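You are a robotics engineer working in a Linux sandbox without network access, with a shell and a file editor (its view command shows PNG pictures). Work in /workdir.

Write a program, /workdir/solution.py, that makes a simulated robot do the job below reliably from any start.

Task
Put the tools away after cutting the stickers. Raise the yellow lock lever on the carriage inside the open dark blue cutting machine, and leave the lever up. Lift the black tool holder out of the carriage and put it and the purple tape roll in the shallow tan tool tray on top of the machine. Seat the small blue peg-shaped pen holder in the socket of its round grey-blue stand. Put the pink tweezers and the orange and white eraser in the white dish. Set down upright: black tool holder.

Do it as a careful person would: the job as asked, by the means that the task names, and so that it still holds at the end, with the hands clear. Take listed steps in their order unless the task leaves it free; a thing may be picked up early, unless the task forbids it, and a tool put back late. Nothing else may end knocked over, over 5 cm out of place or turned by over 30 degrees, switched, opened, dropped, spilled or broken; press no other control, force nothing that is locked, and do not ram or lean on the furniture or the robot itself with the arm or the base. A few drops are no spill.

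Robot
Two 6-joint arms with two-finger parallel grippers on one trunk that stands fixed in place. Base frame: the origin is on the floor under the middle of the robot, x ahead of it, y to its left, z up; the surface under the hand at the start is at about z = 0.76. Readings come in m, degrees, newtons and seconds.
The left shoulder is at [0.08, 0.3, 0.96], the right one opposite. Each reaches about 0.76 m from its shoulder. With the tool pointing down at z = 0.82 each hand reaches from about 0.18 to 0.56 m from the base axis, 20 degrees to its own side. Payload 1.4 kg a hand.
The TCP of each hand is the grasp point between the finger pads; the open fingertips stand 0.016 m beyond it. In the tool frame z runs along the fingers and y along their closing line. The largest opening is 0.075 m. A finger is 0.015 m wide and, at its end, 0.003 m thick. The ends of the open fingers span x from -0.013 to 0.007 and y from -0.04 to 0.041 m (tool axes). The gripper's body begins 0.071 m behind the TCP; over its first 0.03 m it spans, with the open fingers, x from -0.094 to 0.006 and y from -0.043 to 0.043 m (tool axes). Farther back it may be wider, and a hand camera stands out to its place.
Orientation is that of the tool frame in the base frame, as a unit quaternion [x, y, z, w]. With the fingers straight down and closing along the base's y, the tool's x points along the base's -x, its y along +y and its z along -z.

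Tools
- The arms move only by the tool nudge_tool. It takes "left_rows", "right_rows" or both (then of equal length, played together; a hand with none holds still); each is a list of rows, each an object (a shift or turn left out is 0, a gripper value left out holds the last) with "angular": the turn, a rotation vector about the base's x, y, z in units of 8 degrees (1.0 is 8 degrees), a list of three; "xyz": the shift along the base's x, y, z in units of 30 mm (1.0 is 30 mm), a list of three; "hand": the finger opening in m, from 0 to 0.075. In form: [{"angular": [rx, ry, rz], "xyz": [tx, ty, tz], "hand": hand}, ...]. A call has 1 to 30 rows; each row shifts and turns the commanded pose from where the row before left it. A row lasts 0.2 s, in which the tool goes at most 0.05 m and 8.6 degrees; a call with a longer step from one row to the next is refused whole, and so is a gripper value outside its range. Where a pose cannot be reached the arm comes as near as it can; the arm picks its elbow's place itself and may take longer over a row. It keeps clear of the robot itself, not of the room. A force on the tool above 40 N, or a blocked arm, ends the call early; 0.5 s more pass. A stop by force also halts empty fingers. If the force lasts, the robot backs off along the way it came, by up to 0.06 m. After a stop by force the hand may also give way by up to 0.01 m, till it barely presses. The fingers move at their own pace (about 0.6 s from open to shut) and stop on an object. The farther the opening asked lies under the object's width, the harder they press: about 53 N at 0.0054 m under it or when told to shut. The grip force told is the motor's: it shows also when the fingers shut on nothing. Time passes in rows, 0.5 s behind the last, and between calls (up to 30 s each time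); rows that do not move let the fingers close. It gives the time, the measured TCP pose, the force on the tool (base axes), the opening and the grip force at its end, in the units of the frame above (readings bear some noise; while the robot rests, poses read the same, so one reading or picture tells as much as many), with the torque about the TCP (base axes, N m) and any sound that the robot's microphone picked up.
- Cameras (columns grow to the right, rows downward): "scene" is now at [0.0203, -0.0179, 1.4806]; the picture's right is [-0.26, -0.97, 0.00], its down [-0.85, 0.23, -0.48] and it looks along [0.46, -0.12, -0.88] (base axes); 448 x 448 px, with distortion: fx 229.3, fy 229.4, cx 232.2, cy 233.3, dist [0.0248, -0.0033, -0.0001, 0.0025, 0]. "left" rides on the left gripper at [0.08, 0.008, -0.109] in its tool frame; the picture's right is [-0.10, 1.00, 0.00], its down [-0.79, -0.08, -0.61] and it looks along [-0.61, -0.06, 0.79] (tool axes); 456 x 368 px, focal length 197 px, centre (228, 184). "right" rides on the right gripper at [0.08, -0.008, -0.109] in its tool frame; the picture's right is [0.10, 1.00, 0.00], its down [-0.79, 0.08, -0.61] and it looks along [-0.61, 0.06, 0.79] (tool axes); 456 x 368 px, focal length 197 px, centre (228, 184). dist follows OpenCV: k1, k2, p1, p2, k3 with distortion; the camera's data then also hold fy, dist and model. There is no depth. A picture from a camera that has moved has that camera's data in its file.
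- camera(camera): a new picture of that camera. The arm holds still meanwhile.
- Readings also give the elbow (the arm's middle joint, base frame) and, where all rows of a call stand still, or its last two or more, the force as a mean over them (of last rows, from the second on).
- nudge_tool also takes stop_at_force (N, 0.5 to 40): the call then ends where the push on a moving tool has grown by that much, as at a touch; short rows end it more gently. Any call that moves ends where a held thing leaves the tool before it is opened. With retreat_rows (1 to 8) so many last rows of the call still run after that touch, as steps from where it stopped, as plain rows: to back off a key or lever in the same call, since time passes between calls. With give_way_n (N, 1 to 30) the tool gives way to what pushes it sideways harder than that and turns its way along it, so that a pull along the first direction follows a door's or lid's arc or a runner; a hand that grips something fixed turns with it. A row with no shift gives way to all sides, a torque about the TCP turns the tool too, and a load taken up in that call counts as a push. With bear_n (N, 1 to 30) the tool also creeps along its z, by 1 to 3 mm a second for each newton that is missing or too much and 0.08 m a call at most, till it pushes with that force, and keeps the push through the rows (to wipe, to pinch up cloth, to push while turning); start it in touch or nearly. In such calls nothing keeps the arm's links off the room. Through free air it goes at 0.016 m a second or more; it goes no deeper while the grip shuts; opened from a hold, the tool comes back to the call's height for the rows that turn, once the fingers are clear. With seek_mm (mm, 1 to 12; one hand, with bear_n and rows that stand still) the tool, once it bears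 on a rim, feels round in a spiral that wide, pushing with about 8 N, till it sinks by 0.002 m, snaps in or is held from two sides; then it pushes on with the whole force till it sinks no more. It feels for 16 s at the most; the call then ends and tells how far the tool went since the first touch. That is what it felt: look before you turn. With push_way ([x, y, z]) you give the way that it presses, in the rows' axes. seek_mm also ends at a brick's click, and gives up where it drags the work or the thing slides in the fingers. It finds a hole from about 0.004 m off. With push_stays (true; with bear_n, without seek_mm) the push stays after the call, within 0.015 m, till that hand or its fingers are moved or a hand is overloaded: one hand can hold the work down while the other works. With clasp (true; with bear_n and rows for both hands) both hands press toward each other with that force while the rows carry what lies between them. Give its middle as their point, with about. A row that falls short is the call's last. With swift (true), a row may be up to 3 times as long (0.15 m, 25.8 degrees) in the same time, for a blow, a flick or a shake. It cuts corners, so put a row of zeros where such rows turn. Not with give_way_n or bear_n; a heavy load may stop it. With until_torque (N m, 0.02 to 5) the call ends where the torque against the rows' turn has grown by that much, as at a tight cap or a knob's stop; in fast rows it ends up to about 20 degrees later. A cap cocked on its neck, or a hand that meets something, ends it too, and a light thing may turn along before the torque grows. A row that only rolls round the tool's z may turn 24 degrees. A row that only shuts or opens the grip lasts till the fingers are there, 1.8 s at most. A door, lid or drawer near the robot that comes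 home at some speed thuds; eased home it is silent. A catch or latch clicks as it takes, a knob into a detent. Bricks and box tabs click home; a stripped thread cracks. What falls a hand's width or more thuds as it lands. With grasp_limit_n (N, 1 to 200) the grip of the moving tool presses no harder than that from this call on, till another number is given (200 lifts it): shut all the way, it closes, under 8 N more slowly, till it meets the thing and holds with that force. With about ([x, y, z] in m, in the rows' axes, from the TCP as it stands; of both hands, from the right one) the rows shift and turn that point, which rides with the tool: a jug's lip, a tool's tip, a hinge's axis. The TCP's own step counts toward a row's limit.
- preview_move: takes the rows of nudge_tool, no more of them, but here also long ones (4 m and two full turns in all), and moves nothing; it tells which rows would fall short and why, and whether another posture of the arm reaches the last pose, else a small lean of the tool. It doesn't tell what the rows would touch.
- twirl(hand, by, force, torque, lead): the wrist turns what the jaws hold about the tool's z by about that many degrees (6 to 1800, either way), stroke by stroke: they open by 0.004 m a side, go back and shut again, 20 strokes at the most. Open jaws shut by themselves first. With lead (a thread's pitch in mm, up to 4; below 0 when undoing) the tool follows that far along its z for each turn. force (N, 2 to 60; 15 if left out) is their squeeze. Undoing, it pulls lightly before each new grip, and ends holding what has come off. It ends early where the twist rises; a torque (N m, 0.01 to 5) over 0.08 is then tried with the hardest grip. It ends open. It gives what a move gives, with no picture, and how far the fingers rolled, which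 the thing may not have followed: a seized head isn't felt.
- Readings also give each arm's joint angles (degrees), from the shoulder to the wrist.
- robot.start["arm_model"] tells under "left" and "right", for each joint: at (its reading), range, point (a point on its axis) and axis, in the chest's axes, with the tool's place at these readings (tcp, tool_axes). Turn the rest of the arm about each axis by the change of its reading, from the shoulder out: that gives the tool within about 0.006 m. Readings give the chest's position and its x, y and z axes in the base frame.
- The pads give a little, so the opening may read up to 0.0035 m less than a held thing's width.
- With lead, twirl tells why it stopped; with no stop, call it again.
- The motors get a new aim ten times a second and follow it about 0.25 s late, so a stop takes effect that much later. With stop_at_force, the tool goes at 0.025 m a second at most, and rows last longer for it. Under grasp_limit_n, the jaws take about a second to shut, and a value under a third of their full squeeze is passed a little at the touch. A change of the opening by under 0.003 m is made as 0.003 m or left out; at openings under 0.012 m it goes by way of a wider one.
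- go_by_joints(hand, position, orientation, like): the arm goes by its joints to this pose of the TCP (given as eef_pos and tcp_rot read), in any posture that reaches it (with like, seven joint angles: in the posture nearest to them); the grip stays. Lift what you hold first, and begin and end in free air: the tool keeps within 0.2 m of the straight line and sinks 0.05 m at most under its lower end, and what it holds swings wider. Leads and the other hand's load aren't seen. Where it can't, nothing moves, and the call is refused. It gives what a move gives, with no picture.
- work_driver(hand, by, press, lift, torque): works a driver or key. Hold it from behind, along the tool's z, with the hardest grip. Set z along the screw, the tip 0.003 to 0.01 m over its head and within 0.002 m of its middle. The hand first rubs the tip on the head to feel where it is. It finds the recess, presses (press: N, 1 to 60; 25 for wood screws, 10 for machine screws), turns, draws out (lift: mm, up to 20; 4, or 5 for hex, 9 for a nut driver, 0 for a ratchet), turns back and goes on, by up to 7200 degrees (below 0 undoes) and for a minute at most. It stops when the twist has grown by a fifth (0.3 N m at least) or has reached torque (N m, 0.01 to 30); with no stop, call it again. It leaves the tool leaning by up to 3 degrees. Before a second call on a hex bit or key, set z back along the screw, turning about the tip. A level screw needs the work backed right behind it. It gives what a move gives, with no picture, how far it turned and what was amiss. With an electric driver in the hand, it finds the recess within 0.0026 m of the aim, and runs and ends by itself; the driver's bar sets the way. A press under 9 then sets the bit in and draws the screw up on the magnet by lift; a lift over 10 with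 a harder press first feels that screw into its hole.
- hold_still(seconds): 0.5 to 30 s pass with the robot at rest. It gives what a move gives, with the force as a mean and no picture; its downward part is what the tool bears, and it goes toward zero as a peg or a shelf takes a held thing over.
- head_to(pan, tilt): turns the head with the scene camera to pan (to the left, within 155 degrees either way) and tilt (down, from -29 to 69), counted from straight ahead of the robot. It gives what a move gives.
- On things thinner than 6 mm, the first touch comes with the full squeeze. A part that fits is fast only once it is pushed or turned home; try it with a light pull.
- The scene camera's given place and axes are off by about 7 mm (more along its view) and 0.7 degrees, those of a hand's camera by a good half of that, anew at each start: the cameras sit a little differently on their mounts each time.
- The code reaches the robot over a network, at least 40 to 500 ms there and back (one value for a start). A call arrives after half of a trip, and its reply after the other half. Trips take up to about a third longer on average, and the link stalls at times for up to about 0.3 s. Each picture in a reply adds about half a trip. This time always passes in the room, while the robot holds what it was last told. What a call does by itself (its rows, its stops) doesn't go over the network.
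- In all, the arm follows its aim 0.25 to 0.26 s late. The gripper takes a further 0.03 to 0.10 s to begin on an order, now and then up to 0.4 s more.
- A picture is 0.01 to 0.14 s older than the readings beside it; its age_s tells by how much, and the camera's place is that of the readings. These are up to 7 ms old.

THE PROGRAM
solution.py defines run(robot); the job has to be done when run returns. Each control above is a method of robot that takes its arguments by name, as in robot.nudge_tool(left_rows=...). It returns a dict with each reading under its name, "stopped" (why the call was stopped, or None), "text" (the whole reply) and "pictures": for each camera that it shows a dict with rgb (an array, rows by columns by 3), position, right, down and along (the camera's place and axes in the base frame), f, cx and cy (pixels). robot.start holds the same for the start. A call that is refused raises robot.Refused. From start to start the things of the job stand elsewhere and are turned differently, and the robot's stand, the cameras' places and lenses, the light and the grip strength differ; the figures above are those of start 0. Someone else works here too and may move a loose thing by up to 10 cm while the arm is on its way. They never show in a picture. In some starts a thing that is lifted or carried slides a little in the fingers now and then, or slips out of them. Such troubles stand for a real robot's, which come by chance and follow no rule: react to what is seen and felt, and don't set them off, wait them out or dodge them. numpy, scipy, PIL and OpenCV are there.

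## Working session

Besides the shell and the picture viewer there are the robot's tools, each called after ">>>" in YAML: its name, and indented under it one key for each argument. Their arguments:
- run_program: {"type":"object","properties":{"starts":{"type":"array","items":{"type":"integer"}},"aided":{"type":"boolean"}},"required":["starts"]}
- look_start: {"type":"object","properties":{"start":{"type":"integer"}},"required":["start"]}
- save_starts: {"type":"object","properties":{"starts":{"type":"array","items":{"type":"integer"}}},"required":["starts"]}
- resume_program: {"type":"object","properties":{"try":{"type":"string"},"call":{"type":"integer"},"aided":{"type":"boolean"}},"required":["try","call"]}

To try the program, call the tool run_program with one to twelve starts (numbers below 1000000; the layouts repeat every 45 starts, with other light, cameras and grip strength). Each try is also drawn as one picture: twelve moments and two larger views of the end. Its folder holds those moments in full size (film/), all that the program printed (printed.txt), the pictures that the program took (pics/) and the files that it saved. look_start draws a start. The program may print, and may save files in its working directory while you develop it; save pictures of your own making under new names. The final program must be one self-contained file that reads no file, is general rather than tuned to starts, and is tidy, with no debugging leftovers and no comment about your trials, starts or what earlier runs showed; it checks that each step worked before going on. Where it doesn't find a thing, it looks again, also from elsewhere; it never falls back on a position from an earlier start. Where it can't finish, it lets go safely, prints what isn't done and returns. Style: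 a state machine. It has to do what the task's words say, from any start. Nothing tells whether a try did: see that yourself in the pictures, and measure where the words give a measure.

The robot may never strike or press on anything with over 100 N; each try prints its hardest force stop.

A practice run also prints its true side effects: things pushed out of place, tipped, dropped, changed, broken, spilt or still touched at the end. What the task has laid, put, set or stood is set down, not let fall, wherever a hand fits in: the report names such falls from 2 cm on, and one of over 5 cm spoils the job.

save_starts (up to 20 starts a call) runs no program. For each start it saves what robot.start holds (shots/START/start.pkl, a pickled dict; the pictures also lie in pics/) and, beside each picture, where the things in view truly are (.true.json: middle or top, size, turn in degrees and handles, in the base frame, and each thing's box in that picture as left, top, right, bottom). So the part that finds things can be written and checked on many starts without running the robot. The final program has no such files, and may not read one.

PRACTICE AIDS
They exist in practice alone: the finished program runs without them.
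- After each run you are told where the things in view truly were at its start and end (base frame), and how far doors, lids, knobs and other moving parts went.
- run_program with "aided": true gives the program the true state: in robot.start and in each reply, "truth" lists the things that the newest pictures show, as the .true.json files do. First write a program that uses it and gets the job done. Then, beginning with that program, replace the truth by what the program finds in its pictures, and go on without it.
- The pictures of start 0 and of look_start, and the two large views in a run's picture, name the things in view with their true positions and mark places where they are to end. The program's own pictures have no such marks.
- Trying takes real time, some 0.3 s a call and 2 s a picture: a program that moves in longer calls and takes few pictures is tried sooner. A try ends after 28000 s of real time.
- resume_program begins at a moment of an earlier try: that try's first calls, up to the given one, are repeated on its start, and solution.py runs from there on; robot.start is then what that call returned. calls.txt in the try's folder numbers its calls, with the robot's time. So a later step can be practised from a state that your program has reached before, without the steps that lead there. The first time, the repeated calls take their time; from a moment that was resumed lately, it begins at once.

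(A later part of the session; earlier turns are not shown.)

```bash
cd /workdir && cat src/p7_*.py
```

```text
# ---------------------------------------------------------------- the job

LEVER = "lever"
CHORES = {HOLDER: "the tray", TAPE: "the tray", PEN: "its stand", TWEEZERS: "the dish", ERASER: "the dish"}
CONTAINERS = {PEN: STAND, TWEEZERS: DISH, ERASER: DISH}
MOST_TRIES = 8
MOST_SETBACKS = 45

# Where the fingertips stand while the hand's camera looks at the lever.
LEVER_VIEW = np.array([-48, 10, 868]) * MM
# The holder's way (mm) out of the sleeve, clear of the housing's lip above it.
SLEEVE_EXIT = np.array([(0, 0, 25), (-3, 0, 33), (-8, 0, 39), (-35, 0, 48)]) * MM
# The nib's way round the socket's wall, a point for each row; it draws the loose stand to its middle.
STIRRING = np.array([yawed(30 * row) @ [np.interp(row, (0, 2, 12, 27, 29), (2, 5.5, 4.8, 4.3, 0)), 0, 20.5]
                     for row in range(30)]) * MM
# Places to look at for a thing that is missing.
LOOKOUTS = [np.array([x, y, TABLE]) for x, y in product((-0.36, -0.15), (-0.14, -0.42, 0.14, 0.42))]
LOOKOUTS.append(np.array([0.07, 0.1, TRAY_FLOOR]))


class Job:
    """The state machine: each state is a method that returns the next one."""

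    def __init__(self, robot):
        self.robot = robot
        self.arms = [Arm(robot, "left"), Arm(robot, "right")]
        self.direction = robot.start["head pan, tilt"][0]
        self.located = False
        self.carriage, self.lever = 0.0, 0
        self.things, self.last_places = {HOLDER: self.holder_in_sleeve()}, {}
        self.done, self.tries, self.failures = set(), Counter(), defaultdict(list)
        self.chore = self.arm = self.plan = self.release = None

    def run(self):
        state, setbacks = self.prepare, 0
        while state:
            trace("==", state.__name__, getattr(self.chore, "name", self.chore))  # dev
            try:
                state = state()
            except (Setback, self.robot.Refused) as trouble:
                print("Setback:", trouble)
                trace("SETBACK", trouble)  # dev
                self.tries[self.chore] += 1
                setbacks += 1
                state = self.recover if setbacks < MOST_SETBACKS else self.give_up
        self.report()

    def report(self):
        if LEVER not in self.done:
            print("Not done: raising the lock lever.")
        for kind, place in CHORES.items():
            if kind not in self.done:
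                print(f"Not done: putting the {kind.name} in {place}.")

    # states

    def prepare(self):
        """Calibrates the hands' cameras against the wall."""
        for arm in self.arms:
            arm.glide(moved(arm.pose, 0.1 * UP), speed=0.15)
            for heading, lean in ((0, 60), (30 * arm.sign, 70), (-20 * arm.sign, 75)):
                arm.swing(arm.solve(frame(aim(heading, lean), [0.45, 0.33 * arm.sign, 1.1]))[0])
                if arm.calibrate_camera():
                    break
            self.park(arm)
        return self.survey

    def survey(self):
        """Looks over the table with the head, with both arms out of the way."""
        for arm in self.arms:
            self.park(arm)
        chores = [kind for kind in CHORES if kind not in self.done]
        unseen = [kind for kind in (DISH, STAND, TAPE, ERASER, TWEEZERS, PEN)
                  if kind in chores or kind in map(CONTAINERS.get, chores)]
        for pan, tilt in ((0, 54), (-20, 48), (20, 60), (-45, 50), (45, 50)):
            if self.located and not unseen:
                break
            self.robot.head_to(pan=self.direction + pan, tilt=tilt)
            shot = self.robot.camera(camera="scene")["pictures"]["scene"]
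            picture = Picture(shot, colour_cast(shot["rgb"]))
            if self.place_head_camera(picture):
                unseen = [kind for kind in unseen if not self.notice(kind, picture) and kind not in self.things]
        return self.choose if self.located else None

    def choose(self):
        """Takes up the first step that is still open."""
        for self.chore in (LEVER, *CHORES):
            locked = self.chore is HOLDER and LEVER not in self.done
            if self.chore not in self.done and self.tries[self.chore] < MOST_TRIES and not locked:
                return self.unlock if self.chore is LEVER else self.approach
        return None

    def unlock(self):
        """Swings the lock lever round with the tips of the shut fingers, until it clicks into its open stop."""
        tries, before = self.tries[LEVER], min(self.lever, 45)
        stroke = lever_stroke(before - 22, LEVER_OPEN + 3 + 2 * min(tries, 3))
        rolls = (0,) if before < 30 else (0, -25, 25, -45, 45)
        arm, rotation = plan_poke(self.arms, stroke[[0, 6]], rolls, self.obstacles())
        trace("poke", arm.side, describe(frame(rotation)))  # dev

        def tip_at(points):
            return frame(rotation, points + [0, self.carriage, 0] - rotation @ [0, 0, 0.016])

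        self.use(arm, SLEEVE)
        self.travel(tip_at(LEVER_VIEW + [-0.025, 0, 0.03]))
        arm.look()
        arm.fingers(0, 20)
        arm.glide(tip_at(LEVER_VIEW))
        if abs(min(self.measure_lever(), 45) - before) > 10:
            raise Setback("the lock lever stands otherwise than thought")
        for point in (stroke[0] + [-0.01, 0.001, 0.0005], stroke[0]):
            arm.glide(tip_at(point), speed=0.025)
            self.find_carriage()
            arm.settle(tip_at(point))
        clicks = arm.clicks
        with suppress(Setback):
            for way in (stroke[1:6], *stroke[6:, None]):
                if arm.clicks == clicks:
                    arm.glide(*tip_at(way), speed=0.015, learn=False)
        arm.glide(moved(arm.pose, [-0.028, 0, 0.004]), tip_at(LEVER_VIEW), speed=0.04)
        if self.measure_lever() < 45 or arm.clicks == clicks and tries < 3:
            raise Setback("the lock lever is not yet at its stop")
        self.done.add(LEVER)
        return self.choose

    def hunt(self):
        """Looks for a missing thing with the hands' cameras, first where it last was."""
        kind = CONTAINERS[self.chore] if self.chore in self.things else self.chore
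        places = LOOKOUTS
        if kind in self.last_places:
            last = self.last_places[kind]
            places = [last] + sorted(LOOKOUTS, key=lambda place: apart(place, last))
        for place in places:
            self.use(self.nearest_arm(place))
            for picture in self.views(place, 1):
                if kind in CHORES and self.is_placed(kind, picture):
                    self.done.add(kind)
                    return self.survey
                if self.notice(kind, picture):
                    return self.approach
        if kind is HOLDER:
            self.things[HOLDER] = self.holder_in_sleeve()
        self.tries[self.chore] += 2
        raise Setback(f"the {kind.name} can't be found")

    def approach(self):
        """Brings the open hand over the thing, following it if it has been moved."""
        kind = self.chore
        if kind not in self.things or CONTAINERS.get(kind, kind) not in self.things:
            return self.hunt
        planned = self.things[kind]
        self.plan = self.direct_plan()
        if not planned.in_sleeve:
            self.use(self.plan.arm if self.plan else self.nearest_arm(planned.middle))
            self.find(kind, self.views(planned.middle, 2))
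        for _ in range(4):
            if self.plan is None or self.has_moved(planned, 0.015):
                planned = self.things[kind]
                self.plan = self.direct_plan() or self.plan_by_stages()
            if kind in DRAG_SPOTS and planned.floor == TABLE and (not self.plan or len(self.failures[kind]) == 2):
                return self.drag
            if self.plan is None:
                raise Setback(f"there is no way to take the {kind.name}")
            trace("plan", self.plan.arm.side, describe(self.grasp_pose()))  # dev
            self.use(self.plan.arm, planned.middle)
            if planned.in_sleeve:
                return self.extract
            self.travel(raised(self.arm, self.grasp_pose(), 0.06))
            self.find(kind, self.glances(planned.middle))
            if not self.has_moved(planned, 0.015):
                return self.grasp
        raise Setback(f"can't pin down the place of the {kind.name}")

    def drag(self):
        """Draws a flat thing that can't be gripped where it lies into the open, with the fingertips on its top."""
        kind, planned = self.chore, self.things[self.chore]
        self.failures[kind].clear()
        self.tries[kind] += 1
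        arm, start, shift = plan_drag(self.arms, planned, self.obstacles())
        trace("drag", arm.side, describe(start), shift * 1e3)  # dev
        self.use(arm, planned.middle)
        self.travel(raised(arm, start, 0.06))
        arm.fingers(0.04)
        self.notice(kind, arm.look())
        if self.has_moved(planned, 0.015):
            return self.approach
        start = moved(start, self.things[kind].middle - planned.middle)
        arm.fingers(0, 20)
        self.sink_onto(start)
        pressing = moved(arm.pose, -5 * MM * UP)
        arm.glide(pressing, moved(pressing, shift), speed=0.02, learn=False)
        arm.glide(raised(arm, arm.pose, 0.05), speed=0.04, learn=False)
        self.things[kind] = Sighting(kind, moved(planned.pose, shift), TABLE, 0.5)
        return self.survey

    def extract(self):
        """Takes the holder by its head and draws it out of the sleeve."""
        arm, before = self.arm, np.array([-0.02, 0, 0.006])
        self.travel(moved(self.grasp_pose(), [-0.045, 0, 0.02]))
        arm.fingers(self.plan.load.grip.opening)
        self.find_carriage()
        arm.glide(moved(self.grasp_pose(), before), speed=0.03)
        self.find_carriage()
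        arm.settle(moved(self.grasp_pose(), before))
        arm.glide(moved(self.grasp_pose(), 2 * MM * UP), speed=0.02)
        arm.look()
        arm.settle(self.grasp_pose(), 0.8 * MM)
        self.close_on_thing()
        start = arm.pose
        arm.glide(moved(start, SLEEVE_EXIT[0]), speed=0.015, learn=False)
        trace("  lifted", fmt(start, arm.pose))  # dev
        if arm.pose[2, 3] - start[2, 3] < 0.008:
            arm.glide(start, speed=0.02, learn=False)
            self.let_go()
            self.done.discard(LEVER)
            raise Setback("the holder does not come out")
        arm.glide(*moved(start, SLEEVE_EXIT[1:]), speed=0.02, learn=False)
        return self.carry

    def grasp(self):
        """Sinks round the thing after a last look, shuts the fingers and lifts it."""
        arm, kind, planned = self.arm, self.chore, self.things[self.chore]
        if np.linalg.norm(twist_between(arm.pose, raised(arm, self.grasp_pose(), 0.06))[3:]) > 0.02:
            self.travel(raised(arm, self.grasp_pose(), 0.06))
        arm.fingers(self.plan.load.grip.opening)
        arm.glide(raised(arm, self.grasp_pose(), 0.022), speed=0.05)
        self.notice(kind, arm.look())
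        if self.has_moved(planned, 0.01):
            raise Setback(f"someone has moved the {kind.name}")
        if not arm.settle(raised(arm, self.grasp_pose(), 0.022), 1.5 * MM):
            self.failures[kind].append(self.grasp_pose())
            raise Setback(f"the hand does not get down to the {kind.name}")
        if kind in (HOLDER, PEN):
            arm.glide(self.grasp_pose(), speed=0.025)
            arm.settle(self.grasp_pose())
        else:
            self.sink_onto(self.grasp_pose())
            arm.relax()
        self.close_on_thing()
        arm.glide(raised(arm, arm.pose, 0.045), speed=0.04, learn=False)
        return self.carry

    def carry(self):
        """Brings the thing over its place, following the stand or the dish if that has been moved."""
        kind, container = self.chore, CONTAINERS.get(self.chore)
        for _ in range(4):
            aimless = self.arm.load.grip.loose or container and container not in self.things
            if aimless or not self.hover(goals(kind, self.things)):
                return self.put_aside
            if not container:
                self.arm.look()
                return self.set_down
            planned = self.things[container]
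            self.find(container, self.glances(planned.middle))
            if not self.has_moved(planned, 0.015):
                self.release = moved(self.release, self.things[container].middle - planned.middle)
                self.travel(raised(self.arm, self.release, 0.045))
                return self.seat if container is STAND else self.set_down
        raise Setback(f"can't pin down the place of the {container.name}")

    def seat(self):
        """Centres the stand with the pen holder's nib, and sinks the barrel into the socket."""
        arm, planned = self.arm, self.things[STAND]
        arm.glide(moved(self.release, 0.032 * UP), speed=0.04)
        self.notice(STAND, arm.look())
        if self.has_moved(planned, 0.008):
            raise Setback("someone has moved the stand")
        aim_at = moved(self.release, self.things[STAND].middle - planned.middle)
        inward = unit((arm.shoulder - aim_at[:3, 3]) * [1, 1, 0]) * MM
        for length, angle in ((0, 0), (5, 0), (5, 180), (5, 90), (5, -90), (9, 0), (9, 180)):
            self.release = moved(aim_at, length * yawed(angle) @ inward)
            arm.settle(moved(self.release, 0.032 * UP))
            if arm.sink(moved(self.release, 0.019 * UP), 4 * MM):
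                break
        else:
            raise Setback("the nib misses the socket")
        for bias in (0.6, 1.4, 0, 2, 1):
            arm.glide(moved(self.release, STIRRING[-1]), speed=0.02, learn=False)
            arm.follow(arm.reach(moved(self.release, STIRRING)), learn=False)
            arm.settle(moved(self.release, 0.0195 * UP + bias * inward), 0.6 * MM)
            if arm.sink(moved(self.release, 0.009 * UP + bias * inward), 4.5 * MM):
                self.lay_down(0.002)
                return self.check
        raise Setback("the pen holder does not enter the socket")

    def set_down(self):
        self.descend()
        return self.check

    def put_aside(self):
        """Puts the thing on a free place, to take it anew or with the other hand."""
        self.tries[self.chore] += 1
        if not self.hover(self.spare_places(self.arm.load.grip.loose)):
            raise Setback(f"there is no free place for the {self.chore.name}")
        self.arm.look()
        self.descend()
        return self.survey

    def check(self):
        """Looks whether the thing is where it belongs, and whether its neighbour still is."""
        kind = self.chore
        doubtful = [other for other in self.done & set(CHORES) if CHORES[other] == CHORES[kind]] + [kind]
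        self.done.add(kind)
        for picture in self.views(self.things[kind].middle, 3):
            doubtful = [other for other in doubtful if not self.is_placed(other, picture)]
            trace("doubtful", [other.name for other in doubtful])  # dev
            if not doubtful:
                break
            for other in doubtful:
                seen = CONTAINERS.get(other) is DISH and self.likeliest(other, self.beside_dish(picture))
                if seen and (seen.exact or seen.score > 0.65):
                    self.things[other] = seen
                    self.done.discard(other)
        for other in doubtful:
            if CONTAINERS.get(other) is not DISH:
                self.done.discard(other)
                self.lose(other)
        if not self.done.issuperset(doubtful):
            raise Setback(f"not all is in {CHORES[kind]}")
        return self.survey

    def recover(self):
        """Gets the hand back into free air, and goes on with what it holds or looks anew."""
        arm, kind = self.arm, self.chore
        if arm is None:
            return self.survey
        if arm.holds():
            if self.room() < 0.02:
                arm.glide(raised(arm, arm.pose, 0.025), speed=0.03, learn=False)
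            return self.carry if self.tries[kind] % 3 and self.tries[kind] < MOST_TRIES else self.put_aside
        if arm.load:
            place, arm.load = (arm.pose @ arm.load.pose)[:3, 3], None
            if not (kind is HOLDER and apart(place, self.holder_in_sleeve().middle) < 0.005):
                self.lose(kind, place * [1, 1, 0] + TABLE * UP)
        if self.room() < 0.03:
            arm.glide(withdrawn(arm.pose, 0.035), speed=0.03, learn=False)
        return self.survey

    def give_up(self):
        """Sets what is still held down on whatever lies below it."""
        with suppress(Setback, self.robot.Refused):
            if self.arm and self.arm.holds():
                self.arm.touch_down(self.arm.pose, 0.3)
                self.let_go()
            for arm in self.arms:
                self.park(arm)

    # seeing

    def place_head_camera(self, picture):
        """Gives the head camera's picture its pose in the machine's frame; tells if that worked."""
        if not self.located:
            base = find_machine(picture)
            if base is None:
                return False
            for arm in self.arms:
                arm.base = base
            x, y, _ = apply(inverse(base), [-0.15, 0, 0])
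            self.direction, self.located = np.arctan2(y, x) / DEG, True
        match = search(MACHINE, picture, self.arms[0].base @ picture.pose, doubt_of(0.7, 8), SLEEVE)
        picture.pose = match.camera
        return match.score > 0.5

    def views(self, point, count):
        """Up to so many pictures of the point and the machine from well above, each from another side."""
        arm = self.arm
        poses, costs = viewpoints(arm, point, self.obstacles())
        for _ in range(count + 3):
            if not count or costs.min() == np.inf:
                return
            best = poses[costs.argmin()]
            self.travel(best)
            if not arm.load and arm.opening < 0.04:
                arm.fingers(0.075)
            picture = arm.look()
            costs += 5 * alike(poses, best)
            if arm.oriented:
                count -= 1
                yield picture

    def glances(self, point):
        """Pictures of a point under the hand, stepping aside in case the load hides it."""
        arm, hovering = self.arm, self.arm.pose
        yield arm.look()
        if arm.load:
            with suppress(Setback):
                self.travel(moved(hovering, 0.05 * unit(np.cross(hovering[:3, 1], UP)) + 0.02 * UP))
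                yield arm.look()
        yield from self.views(point, 2)

    def notice(self, kind, picture):
        """Brings the thing's place up to date by the picture; tells if that shows the thing."""
        if CONTAINERS.get(kind) is DISH:
            picture = self.beside_dish(picture)
        known = self.things.get(kind)
        followed = known and known.refined(picture)
        seen = followed
        if not (followed and known.exact and followed.score > 0.85):
            seen = self.likeliest(kind, picture) or followed
            if followed and known.exact and (not seen.exact or seen.score < followed.score):
                seen = followed
        if seen is None:
            return False
        if known and known.exact and not seen.exact and seen.pose[:3, 0] @ known.pose[:3, 0] < -0.9:
            seen = Sighting(kind, seen.pose @ frame(yawed(180)), seen.floor, seen.score)
        if not (known and known.exact) or seen.exact or seen.differs(known, 0.015):
            self.things[kind] = seen
        trace_thing(self, seen)  # dev
        return True

    def beside_dish(self, picture):
        return picture.without([apply(self.things[DISH].pose, DISH.points)]) if DISH in self.things else picture

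    def likeliest(self, kind, picture):
        """The best sighting of the thing by its colour, given where it and the other things were; or None."""
        known = self.things.get(kind)
        expected = known.middle if known else self.last_places.get(kind)
        others = [thing for thing in self.things.values()
                  if kind not in (thing.kind, CONTAINERS.get(thing.kind))]

        def merit(sighting):
            if any(apart(sighting.middle, other.middle) < 0.02 and other.score > sighting.score for other in others):
                return 0
            if expected is None:
                return sighting.score - 0.3 * (sighting.middle[0] > -0.03 or sighting.floor != TABLE)
            return sighting.score - 2 * max(apart(sighting.middle, expected) - 0.12, 0)

        best = max((seen for seen in sightings(kind, picture) if not picture.grazes(seen.middle)),
                   key=merit, default=None)
        if not (best and merit(best) > (0.5 if known else kind.least)): trace("  not seen", kind.name, best and "%.2f %s" % (best.score, best.middle * 1e3))  # dev
        return best if best and merit(best) > (0.5 if known else kind.least) else None

    def find(self, kind, pictures):
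        """Goes through the pictures until one shows the thing; if none does, the thing is missing."""
        if not any(self.notice(kind, picture) for picture in pictures):
            self.lose(kind)
            raise Setback(f"lost sight of the {kind.name}")

    def lose(self, kind, place=None):
        known = self.things.pop(kind, None)
        if known or place is not None:
            self.last_places[kind] = known.middle if place is None else place

    def has_moved(self, earlier, tolerance):
        return self.things[earlier.kind].differs(earlier, tolerance)

    def holder_in_sleeve(self):
        return Sighting(HOLDER, frame(origin=SLEEVE + [0, self.carriage, 0]), SLEEVE[2], 1)

    def find_carriage(self):
        """A close picture of the carriage, from which its place along the rail is measured."""
        picture = self.arm.look()
        camera = moved(picture.pose, [0, -self.carriage, 0])
        match = search(CARRIAGE, picture, camera, doubt_of(0, (0, 5, 1)), SLEEVE)
        if match.score > 0.45:
            self.carriage -= match.twist[4]
        trace("  carriage %.2f %d %.1f" % (match.score, match.count, self.carriage * 1e3))  # dev
        if HOLDER in self.things and self.things[HOLDER].in_sleeve:
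            self.things[HOLDER] = self.holder_in_sleeve()
        return picture

    def measure_lever(self):
        angle = lever_angle(self.find_carriage(), self.carriage)
        trace("lever angle", angle)  # dev
        if angle is None:
            raise Setback("the lock lever can't be seen")
        self.lever = angle
        return angle

    def is_placed(self, kind, picture):
        """Whether the picture shows the thing where it belongs."""
        if kind is HOLDER:
            place = self.things[kind].middle if kind in self.things else self.last_places[kind]
            return in_tray(place) and stands_in_tray(picture, place)
        if kind is TAPE:
            return any(in_tray(seen.middle) and seen.score > 0.5 for seen in sightings(kind, picture, level(TRAY_FLOOR)))
        container = CONTAINERS[kind]
        if container not in self.things:
            return False
        self.notice(container, picture)
        if container is DISH:
            return seen_in_dish(kind, picture, self.things[DISH])
        return any(apart(seen.middle, self.things[STAND].middle) < 0.007 and seen.upright
                   for seen in sightings(kind, picture, level(TABLE + 4 * MM)))

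    # planning

    def obstacles(self, at_goal=False):
        """All that the hand must keep clear of, apart from the thing that it is to handle."""
        left_out = [self.chore] + [TWEEZERS] * (at_goal and self.chore is ERASER and TWEEZERS in self.done)
        return (FURNITURE + [block(*extent, self.arms[0].base) for extent in ROBOT_STAND]
                + [row for kind, thing in self.things.items() if kind not in left_out for row in prisms(thing)])

    def nearest_arm(self, place):
        return min(self.arms, key=lambda arm: apart(arm.shoulder, place))

    def spare_places(self, lying):
        goal = self.things.get(CONTAINERS.get(self.chore))
        return spare_places(self.chore, self.things, self.nearest_arm(goal.middle if goal else LOOKOUTS[-1]), lying)

    def direct_plan(self):
        kind = self.chore
        return plan_grasp(self.arms, self.things[kind], GRIPS[kind], goals(kind, self.things),
                          self.obstacles(), self.obstacles(True), self.failures[kind])

    def plan_by_stages(self):
        """A plan for putting the thing on a spare place first; a toppled peg may have to go there lying."""
        thing, obstacles = self.things[self.chore], self.obstacles()
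        for grips in [GRIPS[self.chore]] + [COLLAR_GRIPS] * (not thing.upright):
            plan = plan_grasp(self.arms, thing, grips, self.spare_places(grips[0].loose),
                              obstacles, obstacles, self.failures[self.chore])
            if plan:
                return plan
        return None

    def grasp_pose(self):
        return self.things[self.chore].pose @ self.plan.tool

    def surroundings(self, arm):
        """The spheres that cover the hand and its load, and all that they can run into."""
        spheres, obstacles = hand_spheres(arm, arm.opening), self.obstacles()
        if arm.load:
            return np.r_[spheres, arm.load.spheres()], obstacles
        return spheres, obstacles + (prisms(self.things[self.chore]) if self.chore in self.things else [])

    def room(self):
        return gaps(self.arm.pose, *self.surroundings(self.arm)).min()

    # moving

    def use(self, arm, place=None):
        """Changes over to this arm; given a place, makes sure that it has its bearings near there."""
        if self.arm and self.arm is not arm:
            self.park(self.arm)
        self.arm = arm
        if place is not None and not arm.oriented and not list(self.views(place, 1)):
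            raise Setback(f"the {arm.side} hand's camera doesn't find the machine")

    def travel(self, pose):
        arm = self.arm
        if np.linalg.norm(twist_between(arm.pose, pose)) < 0.02:
            return
        arm.swing(*plan_route(arm, arm.reach(pose, arm.facing(pose)), *self.surroundings(arm)))
        trace("  travelled", describe(pose), pose[:3, 3] * 1e3, fmt(pose, arm.pose))  # dev

    def park(self, arm):
        """Takes the arm aside, out of the head camera's view of the work."""
        heading = arm.sign * (65 + max(0, arm.sign * self.direction))
        place = apply(arm.chest, arm.hubs[0]) * [1, 1, 0] + yawed(heading) @ [0.29, 0, 1.0]
        pose = frame(aim(heading, 10), place)
        angles = arm.solve(pose, arm.facing(arm.base @ pose), arm.as_read)[0]
        if abs(angles - arm.angles).max() > 15 * DEG:
            arm.swing(*(plan_route(arm, angles, *self.surroundings(arm)) if self.located else [angles]))

    def hover(self, targets):
        """Takes the load over the best of the targets; tells if there is one within reach."""
        self.check_grip()
        self.release = plan_release(self.arm, self.arm.load, targets, self.obstacles(True))[1]
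        if self.release is not None:
            self.travel(raised(self.arm, self.release, 0.045))
            self.check_grip()
        return self.release is not None

    def sink_onto(self, pose):
        """Sinks until the fingertips touch, which should be at about this pose."""
        self.arm.glide(moved(pose, 6 * MM * UP), speed=0.025)
        self.arm.settle(moved(pose, 6 * MM * UP), 1.5 * MM)
        self.arm.touch_down(pose, 0.011)

    def close_on_thing(self):
        arm, load = self.arm, self.plan.load
        trace("  closing", fmt(self.grasp_pose(), arm.pose))  # dev
        arm.fingers(0, load.grip.force)
        trace("  closed %.1f" % (arm.opening * 1e3), fmt(self.grasp_pose(), arm.pose))  # dev
        if not load.grip.fits(arm.opening):
            self.failures[self.chore].append(arm.pose)
            arm.fingers(load.grip.opening)
            if self.things[self.chore].in_sleeve:
                self.lose(HOLDER)
            raise Setback(f"the fingers did not get the {self.chore.name}")
        arm.load = load

    def check_grip(self):
        if not self.arm.holds():
            raise Setback(f"the fingers have lost the {self.chore.name}")

    def descend(self):
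        """Sinks from hovering and sets the load down."""
        arm, near = self.arm, moved(self.release, 0.008 * UP)
        arm.glide(near, speed=0.04)
        if self.chore in (HOLDER, PEN):
            arm.look()
        arm.settle(near, 1.2 * MM)
        self.lay_down(0.008)

    def lay_down(self, beyond):
        """Sinks until the load is borne, and lets go of it."""
        arm = self.arm
        self.check_grip()
        arm.touch_down(self.release, beyond)
        pose = self.release @ arm.load.pose
        self.things[self.chore] = Sighting(self.chore, pose, apply(pose, self.chore.points)[:, 2].min(), 0.5, True)
        self.let_go()

    def let_go(self):
        """Opens the fingers without a jerk and draws them away."""
        arm, grip = self.arm, self.arm.load.grip
        arm.relax()
        arm.load = None
        arm.fingers(min(grip.width + (0.022 if self.chore in (HOLDER, PEN) else 0.008), 0.075))
        arm.glide(withdrawn(arm.pose, 0.02), speed=0.03, learn=False)
        arm.glide(withdrawn(arm.pose, 0.03), speed=0.06)


def run(robot):
    Job(robot).run()
```

```bash
cd /workdir && cat src/p6_*.py
```

```text
# ---------------------------------------------------------------- obstacles
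# An obstacle is an upright prism: x, y, heading, half length, half width, ring, radius, top.
# It fills all within its radius of a rectangle or, if it is hollow, of a ring round that.

def block(xs, ys, top, place=np.eye(4)):
    middle = apply(place, [np.mean(xs) * MM, np.mean(ys) * MM, 0])
    return (*middle[:2], heading_of(place), (np.ptp(xs) / 2 - 4) * MM, (np.ptp(ys) / 2 - 4) * MM,
            0, 4 * MM, top * MM)


FURNITURE = [
    block((-390, 2000), (-2000, 2000), 760),                                      # table
    block((-203, -50), (-229, 229), 795.5), block((-60, 140), (-230, 230), 792),  # cover, bed
    block((15, 140), (-230, 230), 886), block((15, 39), (-230, 230), 894),        # tray, its rim
    block((109, 140), (-230, 230), 894), block((15, 140), (206, 267), 895),
    block((15, 140), (-267, -6), 895), block((22, 125), (-225, -28), 927),        # control panel
    block((-70, 0), (230, 267), 845), block((-45, 140), (230, 267), 895),         # side panels
    block((-70, 0), (-267, -230), 845), block((-45, 140), (-267, -230), 895),
    (*SLEEVE[:2], 0, 0, 0, 0, 13 * MM, 0.8335),
]
# The robot's base plate and the arms' feet, in the robot's frame.
ROBOT_STAND = [((-70, 166), (-405, 405), 875), ((0, 130), (240, 360), 1010), ((0, 130), (-360, -240), 1010)]
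DISH_SHAPE = np.array([(0, 5), (22, 5), (33, 8), (47, 20), (56, 39), (60, 41)]) * MM


def prisms(sighting):
    """A thing as obstacles."""
    if sighting.kind is DISH:
        return [(*sighting.middle[:2], 0, 0, 0, ring * MM, radius * MM, sighting.pose[2, 3] + top * MM)
                for ring, radius, top in ((0, 40, 6), (48, 8, 15), (53, 5, 27), (57.5, 3, 41))]
    level, rows = frame(yawed(heading_of(sighting.pose))), []
    for part in sighting.kind.parts:
        points = apply(inverse(level) @ sighting.pose, part)
        middle, half = (points.min(0) + points.max(0)) / 2, np.ptp(points, axis=0) / 2
        radius = half[:2].min()
        rows.append((*apply(level, middle)[:2], heading_of(level), *(half[:2] - radius), 0, radius,
                     middle[2] + half[2]))
    return rows


def gaps(poses, spheres, obstacles):
    """For each pose, the distance of each of the spheres that ride on it to the nearest obstacle."""
    x, y, heading, half_length, half_width, ring, radius, top = np.transpose(obstacles)
    points = apply(poses[..., None, :, :], spheres[:, :3])[..., None]
    x, y, above = points[..., 0, :] - x, points[..., 1, :] - y, points[..., 2, :] - top
    cos, sin = np.cos(heading * DEG), np.sin(heading * DEG)
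    beside = abs(np.hypot(np.maximum(abs(x * cos + y * sin) - half_length, 0),
                          np.maximum(abs(y * cos - x * sin) - half_width, 0)) - ring) - radius
    distance = np.hypot(np.maximum(beside, 0), np.maximum(above, 0)) + np.minimum(np.maximum(beside, above), 0)
    return distance.min(-1) - spheres[:, 3]


def hand_spheres(arm, opening):
    """Spheres (x, y, z, radius in the tool frame) that cover the hand, its camera and the wrist."""
    fingers = (((-5, 5), 1.5, 14, 2), ((-14, 4), 2, 4, 3), ((-21, 4), 3, -6, 3), ((-35, 2), 7, -25, 6),
               ((-48, 0), 11, -45, 9), ((-62, -30, -2), 13, -63, 11))
    rows = [(x, side * (opening / MM / 2 + y), z, radius)
            for xs, y, z, radius in fingers for x in xs for side in (-1, 1)]
    rows += [(x, y, -85, 15) for x in (-80, -44, -8) for y in (-32, 0, 32)]
    rows += [(-44, 0, -120, 33), (-44, 0, -165, 33), (-44, 0, -215, 45), (15, 0, -120, 10), (48, 0, -120, 10),
             (82, 8 * arm.sign, -112, 18)]
    return np.array(rows) * MM


# ---------------------------------------------------------------- planning

class Grip:
    """A way to hold a thing, with lengths in mm and angles in degrees.

    The fingers go round it at the opening and shut on its width, with their tips that far above
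    its foot and the pad's point over one of the spots along its x. They come from one of the
    sides; a skew from that side is one that a round thing doesn't mind or a light one turns by.
    In a loose grip the thing may swivel, and it is the pad's point that is so far above its foot.
    """

    def __init__(self, width, opening, tips, force, pad=(-1, 0, 9), spots=(0,), sides=(0,),
                 skews=range(0, 360, 10), rolls=(0,), leans=range(-40, 69, 3), cost=0, loose=False):
        self.width, self.opening, self.force, self.loose = width * MM, opening * MM, force, loose
        spot, side, skew, lean, roll = np.array(list(product(spots, sides, skews, leans, rolls))).T
        rotation = turn(np.outer(roll, [DEG, 0, 0])) @ aim(0, lean)
        origin = -rotation @ pad * MM
        lowest = np.array([pad]) * MM if loose else cuboid((-7, 7), (-width / 2 - 2, width / 2 + 2), [16])
        origin[:, 2] = tips * MM - (rotation[:, 2] @ lowest.T).min(1)
        place = np.outer(spot, [MM, 0, 0])
        self.tools = frame(yawed(side + skew), place) @ frame(rotation, origin)
        self.holds = inverse(frame(yawed(side), place) @ frame(rotation, origin))
        self.costs = cost + (roll / 10) ** 2 + ((spot - spots[0]) / 20) ** 2

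    def fits(self, opening):
        """Whether shut fingers with this opening have the thing between them."""
        return 0.4 * self.width < opening < self.width + 4 * MM


ROLLS = (-24, -12, 0, 12, 24)
PEG_GRIPS = [Grip(17.4, opening, 36, 200, leans=range(-40, 78, 3), cost=cost) for opening, cost in ((40, 0), (29, 2))]
SLEEVE_GRIPS = [Grip(17.4, 30, tips, 200, (-1, 0, 10), leans=range(50, 69, 2), cost=cost)
                for tips, cost in ((34.5, 0), (37, 1.5))]
COLLAR_GRIPS = [Grip(27, opening, 31, 20, (-1, 0, 10), leans=range(-175, 180, 5), cost=cost, loose=True)
                for opening, cost in ((46, 0), (37, 2))]
GRIPS = {
    HOLDER: PEG_GRIPS,
    PEN: PEG_GRIPS,
    TAPE: [Grip(45.5, 66, 1.5, 20), Grip(45.5, 58, 1.5, 20, cost=3)],
    TWEEZERS: [Grip(10.5, opening, 0.5, 200, (3, 0, 13), (5, 25, -15, -30, -45), (0, 180), (0,), cost=cost)
               for opening, cost in ((27, 0), (19, 1.5))]
    + [Grip(10.5, 20, 0.5, 200, (3, 0, 13), (20, 5), (0, 180), (0,), (-16, -8, 8, 16), cost=4),
       Grip(10.5, 36, 0.5, 200, (3, 0, 13), (5,), (0, 180), (-35, -20, 20, 35), (-8, 0, 8), cost=6)],
    ERASER: [Grip(22.5, 42, 1.5, 20, (-1, 0, 9), (-4, -16, 14), (0, 180), (0,), ROLLS),
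             Grip(61, 75, 1.5, 20, (-1, 0, 9), (1,), (90, 270), (0,), (0,), cost=3),
             Grip(22.5, 50, 1.5, 20, (-1, 0, 9), (-4,), (0, 180), (-25, 25), ROLLS, cost=5)],
}
DRAG_SPOTS = {TWEEZERS: (0, -20, 20, -45, 40), ERASER: (0, -20, 20)}


class Load:
    """A thing in the hand: its grip, and its pose in the tool frame."""

    def __init__(self, kind, grip, pose):
        self.kind, self.grip, self.pose = kind, grip, pose

    def spheres(self):
        points = apply(self.pose, self.kind.points[::1 + len(self.kind.points) // 40])
        return np.c_[points, np.full(len(points), 2 * MM)]


def spread(centres, tilts=((0, 0),), shifts=((0, 0),)):
    """Poses round the centres at every heading, tilted about and shifted (mm) along their x and y."""
    rows = np.array([(*centre, *shift, 0, *tilt, 0, heading) for centre, shift, tilt, heading
                     in product(centres, shifts, tilts, range(0, 360, 10))])
    poses = frame(yawed(rows[:, 9]), rows[:, :3]) @ frame(turn(rows[:, 6:9] * DEG), rows[:, 3:6] * MM)
    return poses, np.linalg.norm(rows[:, 6:9], axis=1)


def lowered(poses, points, surface):
    """The poses moved down or up until one of the points touches the surface, a function of places."""
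    points = apply(poses[:, None], points)
    return moved(poses, np.outer((surface(points) - points[..., 2]).max(1), UP))


def dish_goals(kind, things):
    dish = things[DISH]

    def bowl(points):
        return dish.pose[2, 3] + np.interp(apart(points, dish.middle), *DISH_SHAPE.T, right=0)

    if kind is TWEEZERS:
        poses = spread([dish.middle], product([0], (-34, -24, -17, -10, 10, 17, 24, 34)),
                       product((-22, 22), (-11, 11)))[0]
    else:
        tilts = [*product((-22, -11, 11, 22), [0]), *product([0], (-44, -33, -22, -11, 0, 11, 22, 33, 44))]
        poses = spread([dish.middle], tilts, [*product([0], (-26, -15, 0, 15, 26)), (-15, 0), (15, 0)])[0]
    poses = lowered(poses, np.linspace(kind.points, kind.points * [0, 1, 1], 12).reshape(-1, 3), bowl)
    falls = np.repeat([0, 7 * MM, 14 * MM], len(poses))
    poses = moved(np.tile(poses, (3, 1, 1)), np.outer(falls, UP))
    costs = (poses[:, 2, 3] - poses[:, 2, 3].min() + falls) / 0.006
    if kind is ERASER and TWEEZERS in things:
        ends = apply((inverse(things[TWEEZERS].pose) @ poses)[:, None], [(-0.03, 0, 0), (0.03, 0, 0)])[..., 1]
        costs += np.maximum(0.025 - abs(ends).min(1) * (ends.prod(1) > 0), 0) / 0.006
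    return poses, costs


def goals(kind, things):
    """The poses in which a thing may be let go where it belongs, and a cost for each."""
    if kind is PEN:
        poses, tilts = spread([things[STAND].pose[:3, 3] + 4 * MM * UP])
        return poses, tilts
    if kind is HOLDER:
        spots = [(x, y, TRAY_FLOOR) for x in (0.07, 0.06, 0.053) for y in (0.03, 0.17)]
        poses, tilts = spread(spots, ((0, 0), (0, -2)))
        return poses, ((0.07 - poses[:, 0, 3]) / 0.01) ** 2 + 2 * tilts
    if kind is TAPE:
        ys = np.array([0.045, 0.07, 0.1, 0.13, 0.155])
        ys = ys[abs(ys - things[HOLDER].middle[1]) > 0.07] if HOLDER in things else ys
        poses, tilts = spread([(x, y, TRAY_FLOOR) for x in (0.073, 0.066) for y in ys], product([0], range(-40, 1, 8)))
        nearest = apply(poses[:, None], kind.points)[..., 0].min(1)
        costs = (tilts / 12) ** 2 + (np.maximum(0.05 - nearest, 0) / 0.003) ** 2 + ((poses[:, 1, 3] - 0.1) / 0.06) ** 2
        return lowered(poses, kind.points, lambda points: TRAY_FLOOR), costs
    return dish_goals(kind, things)


def spare_places(kind, things, arm, lying):
    """Free places to put a thing down on the way, from which this arm can take it on.

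    A peg that has to lie is laid with its head toward the arm.
    """
    spots = [(-0.29, y, TABLE) for y in np.arange(-0.24, 0.25, 0.06)]
    spots += [(-0.14, y, COVER_TOP) for y in np.arange(-0.15, 0.16, 0.06) if kind is not PEN]
    others = np.reshape([thing.middle for thing in things.values() if thing.kind is not kind], (-1, 3))
    poses = spread([spot for spot in spots if (apart(others, spot) > 0.1).all()])[0]
    away = (poses[:, :3, 3] - arm.shoulder) * [1, 1, 0]
    askew = np.cross(unit(away), poses[:, :3, 0])[:, 2] * (kind in (TWEEZERS, ERASER))
    if lying:
        askew = 2 * apart(unit(away), -poses[:, :3, 0])
        poses = poses @ frame(turn([0, 76 * DEG, 0]), [-0.025, 0, 0.006])
    under_camera = apart(others, (poses[:, :3, 3] - 0.12 * unit(away))[:, None])
    return poses, (((np.linalg.norm(away, axis=1) - 0.45) / 0.08) ** 2 + 3 * askew ** 2
                   + 8 * np.exp(-(under_camera / 0.07) ** 2).sum(1))


def raised(arm, poses, height):
    """The poses lifted; far ones are drawn in a little toward the shoulder so as to stay within reach."""
    inward = (arm.shoulder - poses[..., :3, 3]) * [1, 1, 0]
    slant = np.clip(2 * np.linalg.norm(inward, axis=-1, keepdims=True) - 0.8, 0, 0.2)
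    return moved(poses, height * (UP + slant * unit(inward)))


def withdrawn(pose, length):
    """The pose moved up and back along the fingers."""
    return moved(pose, length * unit(UP - pose[:3, 2]))


def rate(arm, poses, opening, obstacles):
    """What speaks against each tool pose: obstacles, a strained arm, a poor view. Inf rules it out."""
    costs = np.full(len(poses), np.inf)
    within = np.linalg.norm(apply(poses, WRIST) - arm.shoulder, axis=1) < 0.625
    spheres = hand_spheres(arm, opening)
    scale = np.clip(spheres[:, 3], 2 * MM, 6 * MM)
    near = np.nonzero(within & (poses[:, 2, 2] < 0))[0]
    room = gaps(poses[near], spheres, obstacles) / scale
    near, room = near[room.min(1) > -0.3], room[room.min(1) > -0.3]
    if len(near):
        poses, hovering = poses[near], raised(arm, poses[near], 0.04)
        angles, reached = arm.solve(poses, arm.facing(poses))
        above, reached_above = arm.solve(hovering, angles)
        marks = apply(inverse(hovering @ arm.mount)[:, None], np.r_[MACHINE.start, MACHINE.end])
        in_view = (abs(marks[..., :2]) < 0.95 * marks[..., 2:]).all(-1).sum(1)
        lean = np.arccos(np.minimum(-poses[:, 2, 2], 1)) / DEG
        allowed = gaps(arm.as_read(angles)[0], spheres, [block(*ROBOT_STAND[0])]).min(1) > 0
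        cost = (np.exp(-room) @ scale / (2 * MM) + np.maximum(arm.strain(angles), arm.strain(above))
                + 2 * np.exp(-in_view / 8) + ((lean - 25) / 30) ** 2)
        costs[near] = np.where(reached & reached_above & allowed, cost, np.inf)
    return costs


def viewpoints(arm, point, obstacles):
    """Tool poses from which the hand's camera sees the point from well above, and a cost for each."""
    heading, lean, back = np.array(list(product(range(0, 360, 15), range(10, 71, 12), (0.06, 0.12, 0.19, 0.27)))).T
    height = max(point[2] + 0.12, 0.93 if arm.oriented else 1.0)
    poses = frame(aim(heading, lean), [*point[:2], height] - yawed(heading)[:, :, 0] * back[:, None])
    down = unit(apply(inverse(poses @ arm.mount), point))[:, 1]
    room = gaps(poses, hand_spheres(arm, 0.075), obstacles).min(1)
    sight = frame(origin=np.linspace(point, (poses @ arm.mount)[:, :3, 3], 10)[1:7])
    hidden = (gaps(sight, np.zeros((1, 4)), obstacles) < 0).sum((0, 2))
    return poses, (rate(arm, poses, 0.075, obstacles) + 10 * back + (np.maximum(down - 0.1, -0.1) / 0.4) ** 2
                   + 10 * (abs(down) > 0.55) + 20 * np.maximum(1 - room / 0.03, 0) + 3 * hidden)


def alike(poses, pose):
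    """Which of the poses are turned nearly like this one."""
    return np.linalg.norm(twist_between(poses, pose)[:, :3], axis=1) < 25 * DEG


def plan_poke(arms, way, rolls, obstacles):
    """The arm and the tool's axes that suit best for moving the shut fingertips along a way."""
    heading, lean, roll = np.array(list(product(range(-45, -14, 5), range(49, 77, 3), rolls))).T
    rotations = aim(heading, lean) @ yawed(roll)
    starts, ends = (frame(rotations, point - rotations @ [0, 0, 0.016]) for point in (way[0], way[-1]))
    awkward = (abs(heading + 20) + abs(lean - 55) + abs(roll) / 2) / 10
    costs = [rate(arm, starts, 0, obstacles) + rate(arm, ends, 0, FURNITURE[:3]) + awkward for arm in arms]
    if np.min(costs) == np.inf:
        raise Setback("neither arm reaches the lock lever")
    side, number = np.unravel_index(np.argmin(costs), np.shape(costs))
    return arms[side], rotations[number]


def plan_drag(arms, sighting, obstacles):
    """The arm, its tool pose with the shut fingertips on a flat thing, and the shift that gives it most room."""
    shifts = 0.05 * yawed(np.arange(0, 360, 15))[:, :, 0]
    way = moved(sighting.pose, np.multiply.outer(np.linspace(0, 1, 5), shifts))
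    body = np.linspace(sighting.kind.points, sighting.kind.points * [0, 1, 1], 4).reshape(-1, 3)
    room = gaps(way, np.c_[body, np.zeros(len(body))], [row for row in obstacles if row[-1] > TABLE + MM]).min(-1)
    free = (room >= np.minimum(room[0] - MM, 5 * MM)).all(0) & (way[-1, :, 0, 3] > TABLE_EDGE + 0.04)
    shift = shifts[np.argmax(room[-1] + free)]
    spot, heading, lean = np.array(list(product(DRAG_SPOTS[sighting.kind], range(0, 360, 15), range(-45, 50, 10)))).T
    tops = apply(sighting.pose, np.outer(spot, [MM, 0, 0]) + body[:, 2].max() * UP)
    corners = np.outer(np.sign(lean), [7 * MM, 0, 0]) + [0, 0, 0.016]
    poses = frame(aim(heading, lean), tops) @ frame(origin=-corners)
    costs = [rate(arm, poses, 0, obstacles) + rate(arm, moved(poses, shift), 0, obstacles) + abs(spot) / 15
             for arm in arms]
    if np.min(costs) == np.inf or not free.any():
        raise Setback(f"there is no way to get at the {sighting.kind.name}")
    side, number = np.unravel_index(np.argmin(costs), np.shape(costs))
    return arms[side], poses[number], shift


def plan_release(arm, load, targets, obstacles):
    """The cost and the tool pose of the best way to set the load down at one of the targets."""
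    order = np.argsort(targets[1])
    least, best = np.inf, None
    for batch in np.array_split(order, 1 + len(order) // 500):
        if targets[1][batch[0]] + 1 < least:
            poses = targets[0][batch] @ inverse(load.pose)
            costs = targets[1][batch] + rate(arm, poses, load.grip.width + 8 * MM, obstacles)
            if costs.min() < least:
                least, best = costs.min(), poses[costs.argmin()]
    return least, best


class Plan:
    """Which arm takes a thing, with which tool pose in the thing's frame, and the load that it then has."""

    def __init__(self, arm, tool, load):
        self.arm, self.tool, self.load = arm, tool, load


def plan_grasp(arms, sighting, grips, targets, obstacles, target_obstacles, failures):
    """The best plan for taking a thing so that it can be set down at one of the targets, or None.

    It shuns tool poses like those that have failed, and fingertips beyond the table's edge.
    """
    options = []
    for arm, grip in product(arms, SLEEVE_GRIPS if sighting.in_sleeve else grips):
        poses = sighting.pose @ grip.tools
        tips = apply(poses[:, None], cuboid([0], np.array([-0.5, 0.5]) * grip.opening / MM, [16]))
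        overhang = ((tips[..., 0] < TABLE_EDGE + 5 * MM) & (tips[..., 2] < TABLE + 0.01)).any(1)
        costs = (grip.costs + rate(arm, poses, grip.opening, obstacles) + 6 * overhang
                 + sum(3 * alike(poses, failure) for failure in failures))
        options += [(costs[i], Plan(arm, grip.tools[i], Load(sighting.kind, grip, grip.holds[i])))
                    for i in np.nonzero(costs < np.inf)[0]]
    least, best, tried = np.inf, None, set()
    for cost, plan in sorted(options, key=lambda option: option[0]):
        key = (plan.arm, plan.load.grip, *np.round(plan.load.pose[:3, 2], 2))
        if key not in tried and cost + 1 < least:
            tried.add(key)
            total = cost + plan_release(plan.arm, plan.load, targets, target_obstacles)[0]
            if total < least:
                least, best = total, plan
    return best


def plan_route(arm, angles, spheres, obstacles):
    """Postures that take the hand to these joint angles, no higher than it needs to keep clear."""
    ends = np.array([arm.angles, angles])
    poses = arm.as_true(ends)[0]
    best, route = -np.inf, None
    for height in (0, 0.86, 0.9, 0.94, 0.98, 1.02, 1.06, 1.1):
        lifted = moved(poses, np.outer(np.maximum(height - poses[:, 2, 3], 0), UP))
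        corners = np.array([ends[0], *(arm.solve(pose, end, elbow=min(end[2], 40 * DEG))[0]
                                       for pose, end in zip(lifted, ends)), ends[1]])
        room = gaps(arm.as_true(np.linspace(corners[:-1], corners[1:], 24, axis=1))[0], spheres, obstacles).min(-1)
        margin = min(room[1].min() - 0.025, room[0].min() - min(room[0, 0], 0.025) + 3 * MM,
                     room[2].min() - min(room[2, -1], 0.025) + 3 * MM)
        if margin > best:
            best, route = margin, corners[1:]
        if margin >= 0:
            break
    if best < -0.02:
        raise Setback(f"the {arm.side} arm has no clear way there")
    return route
```

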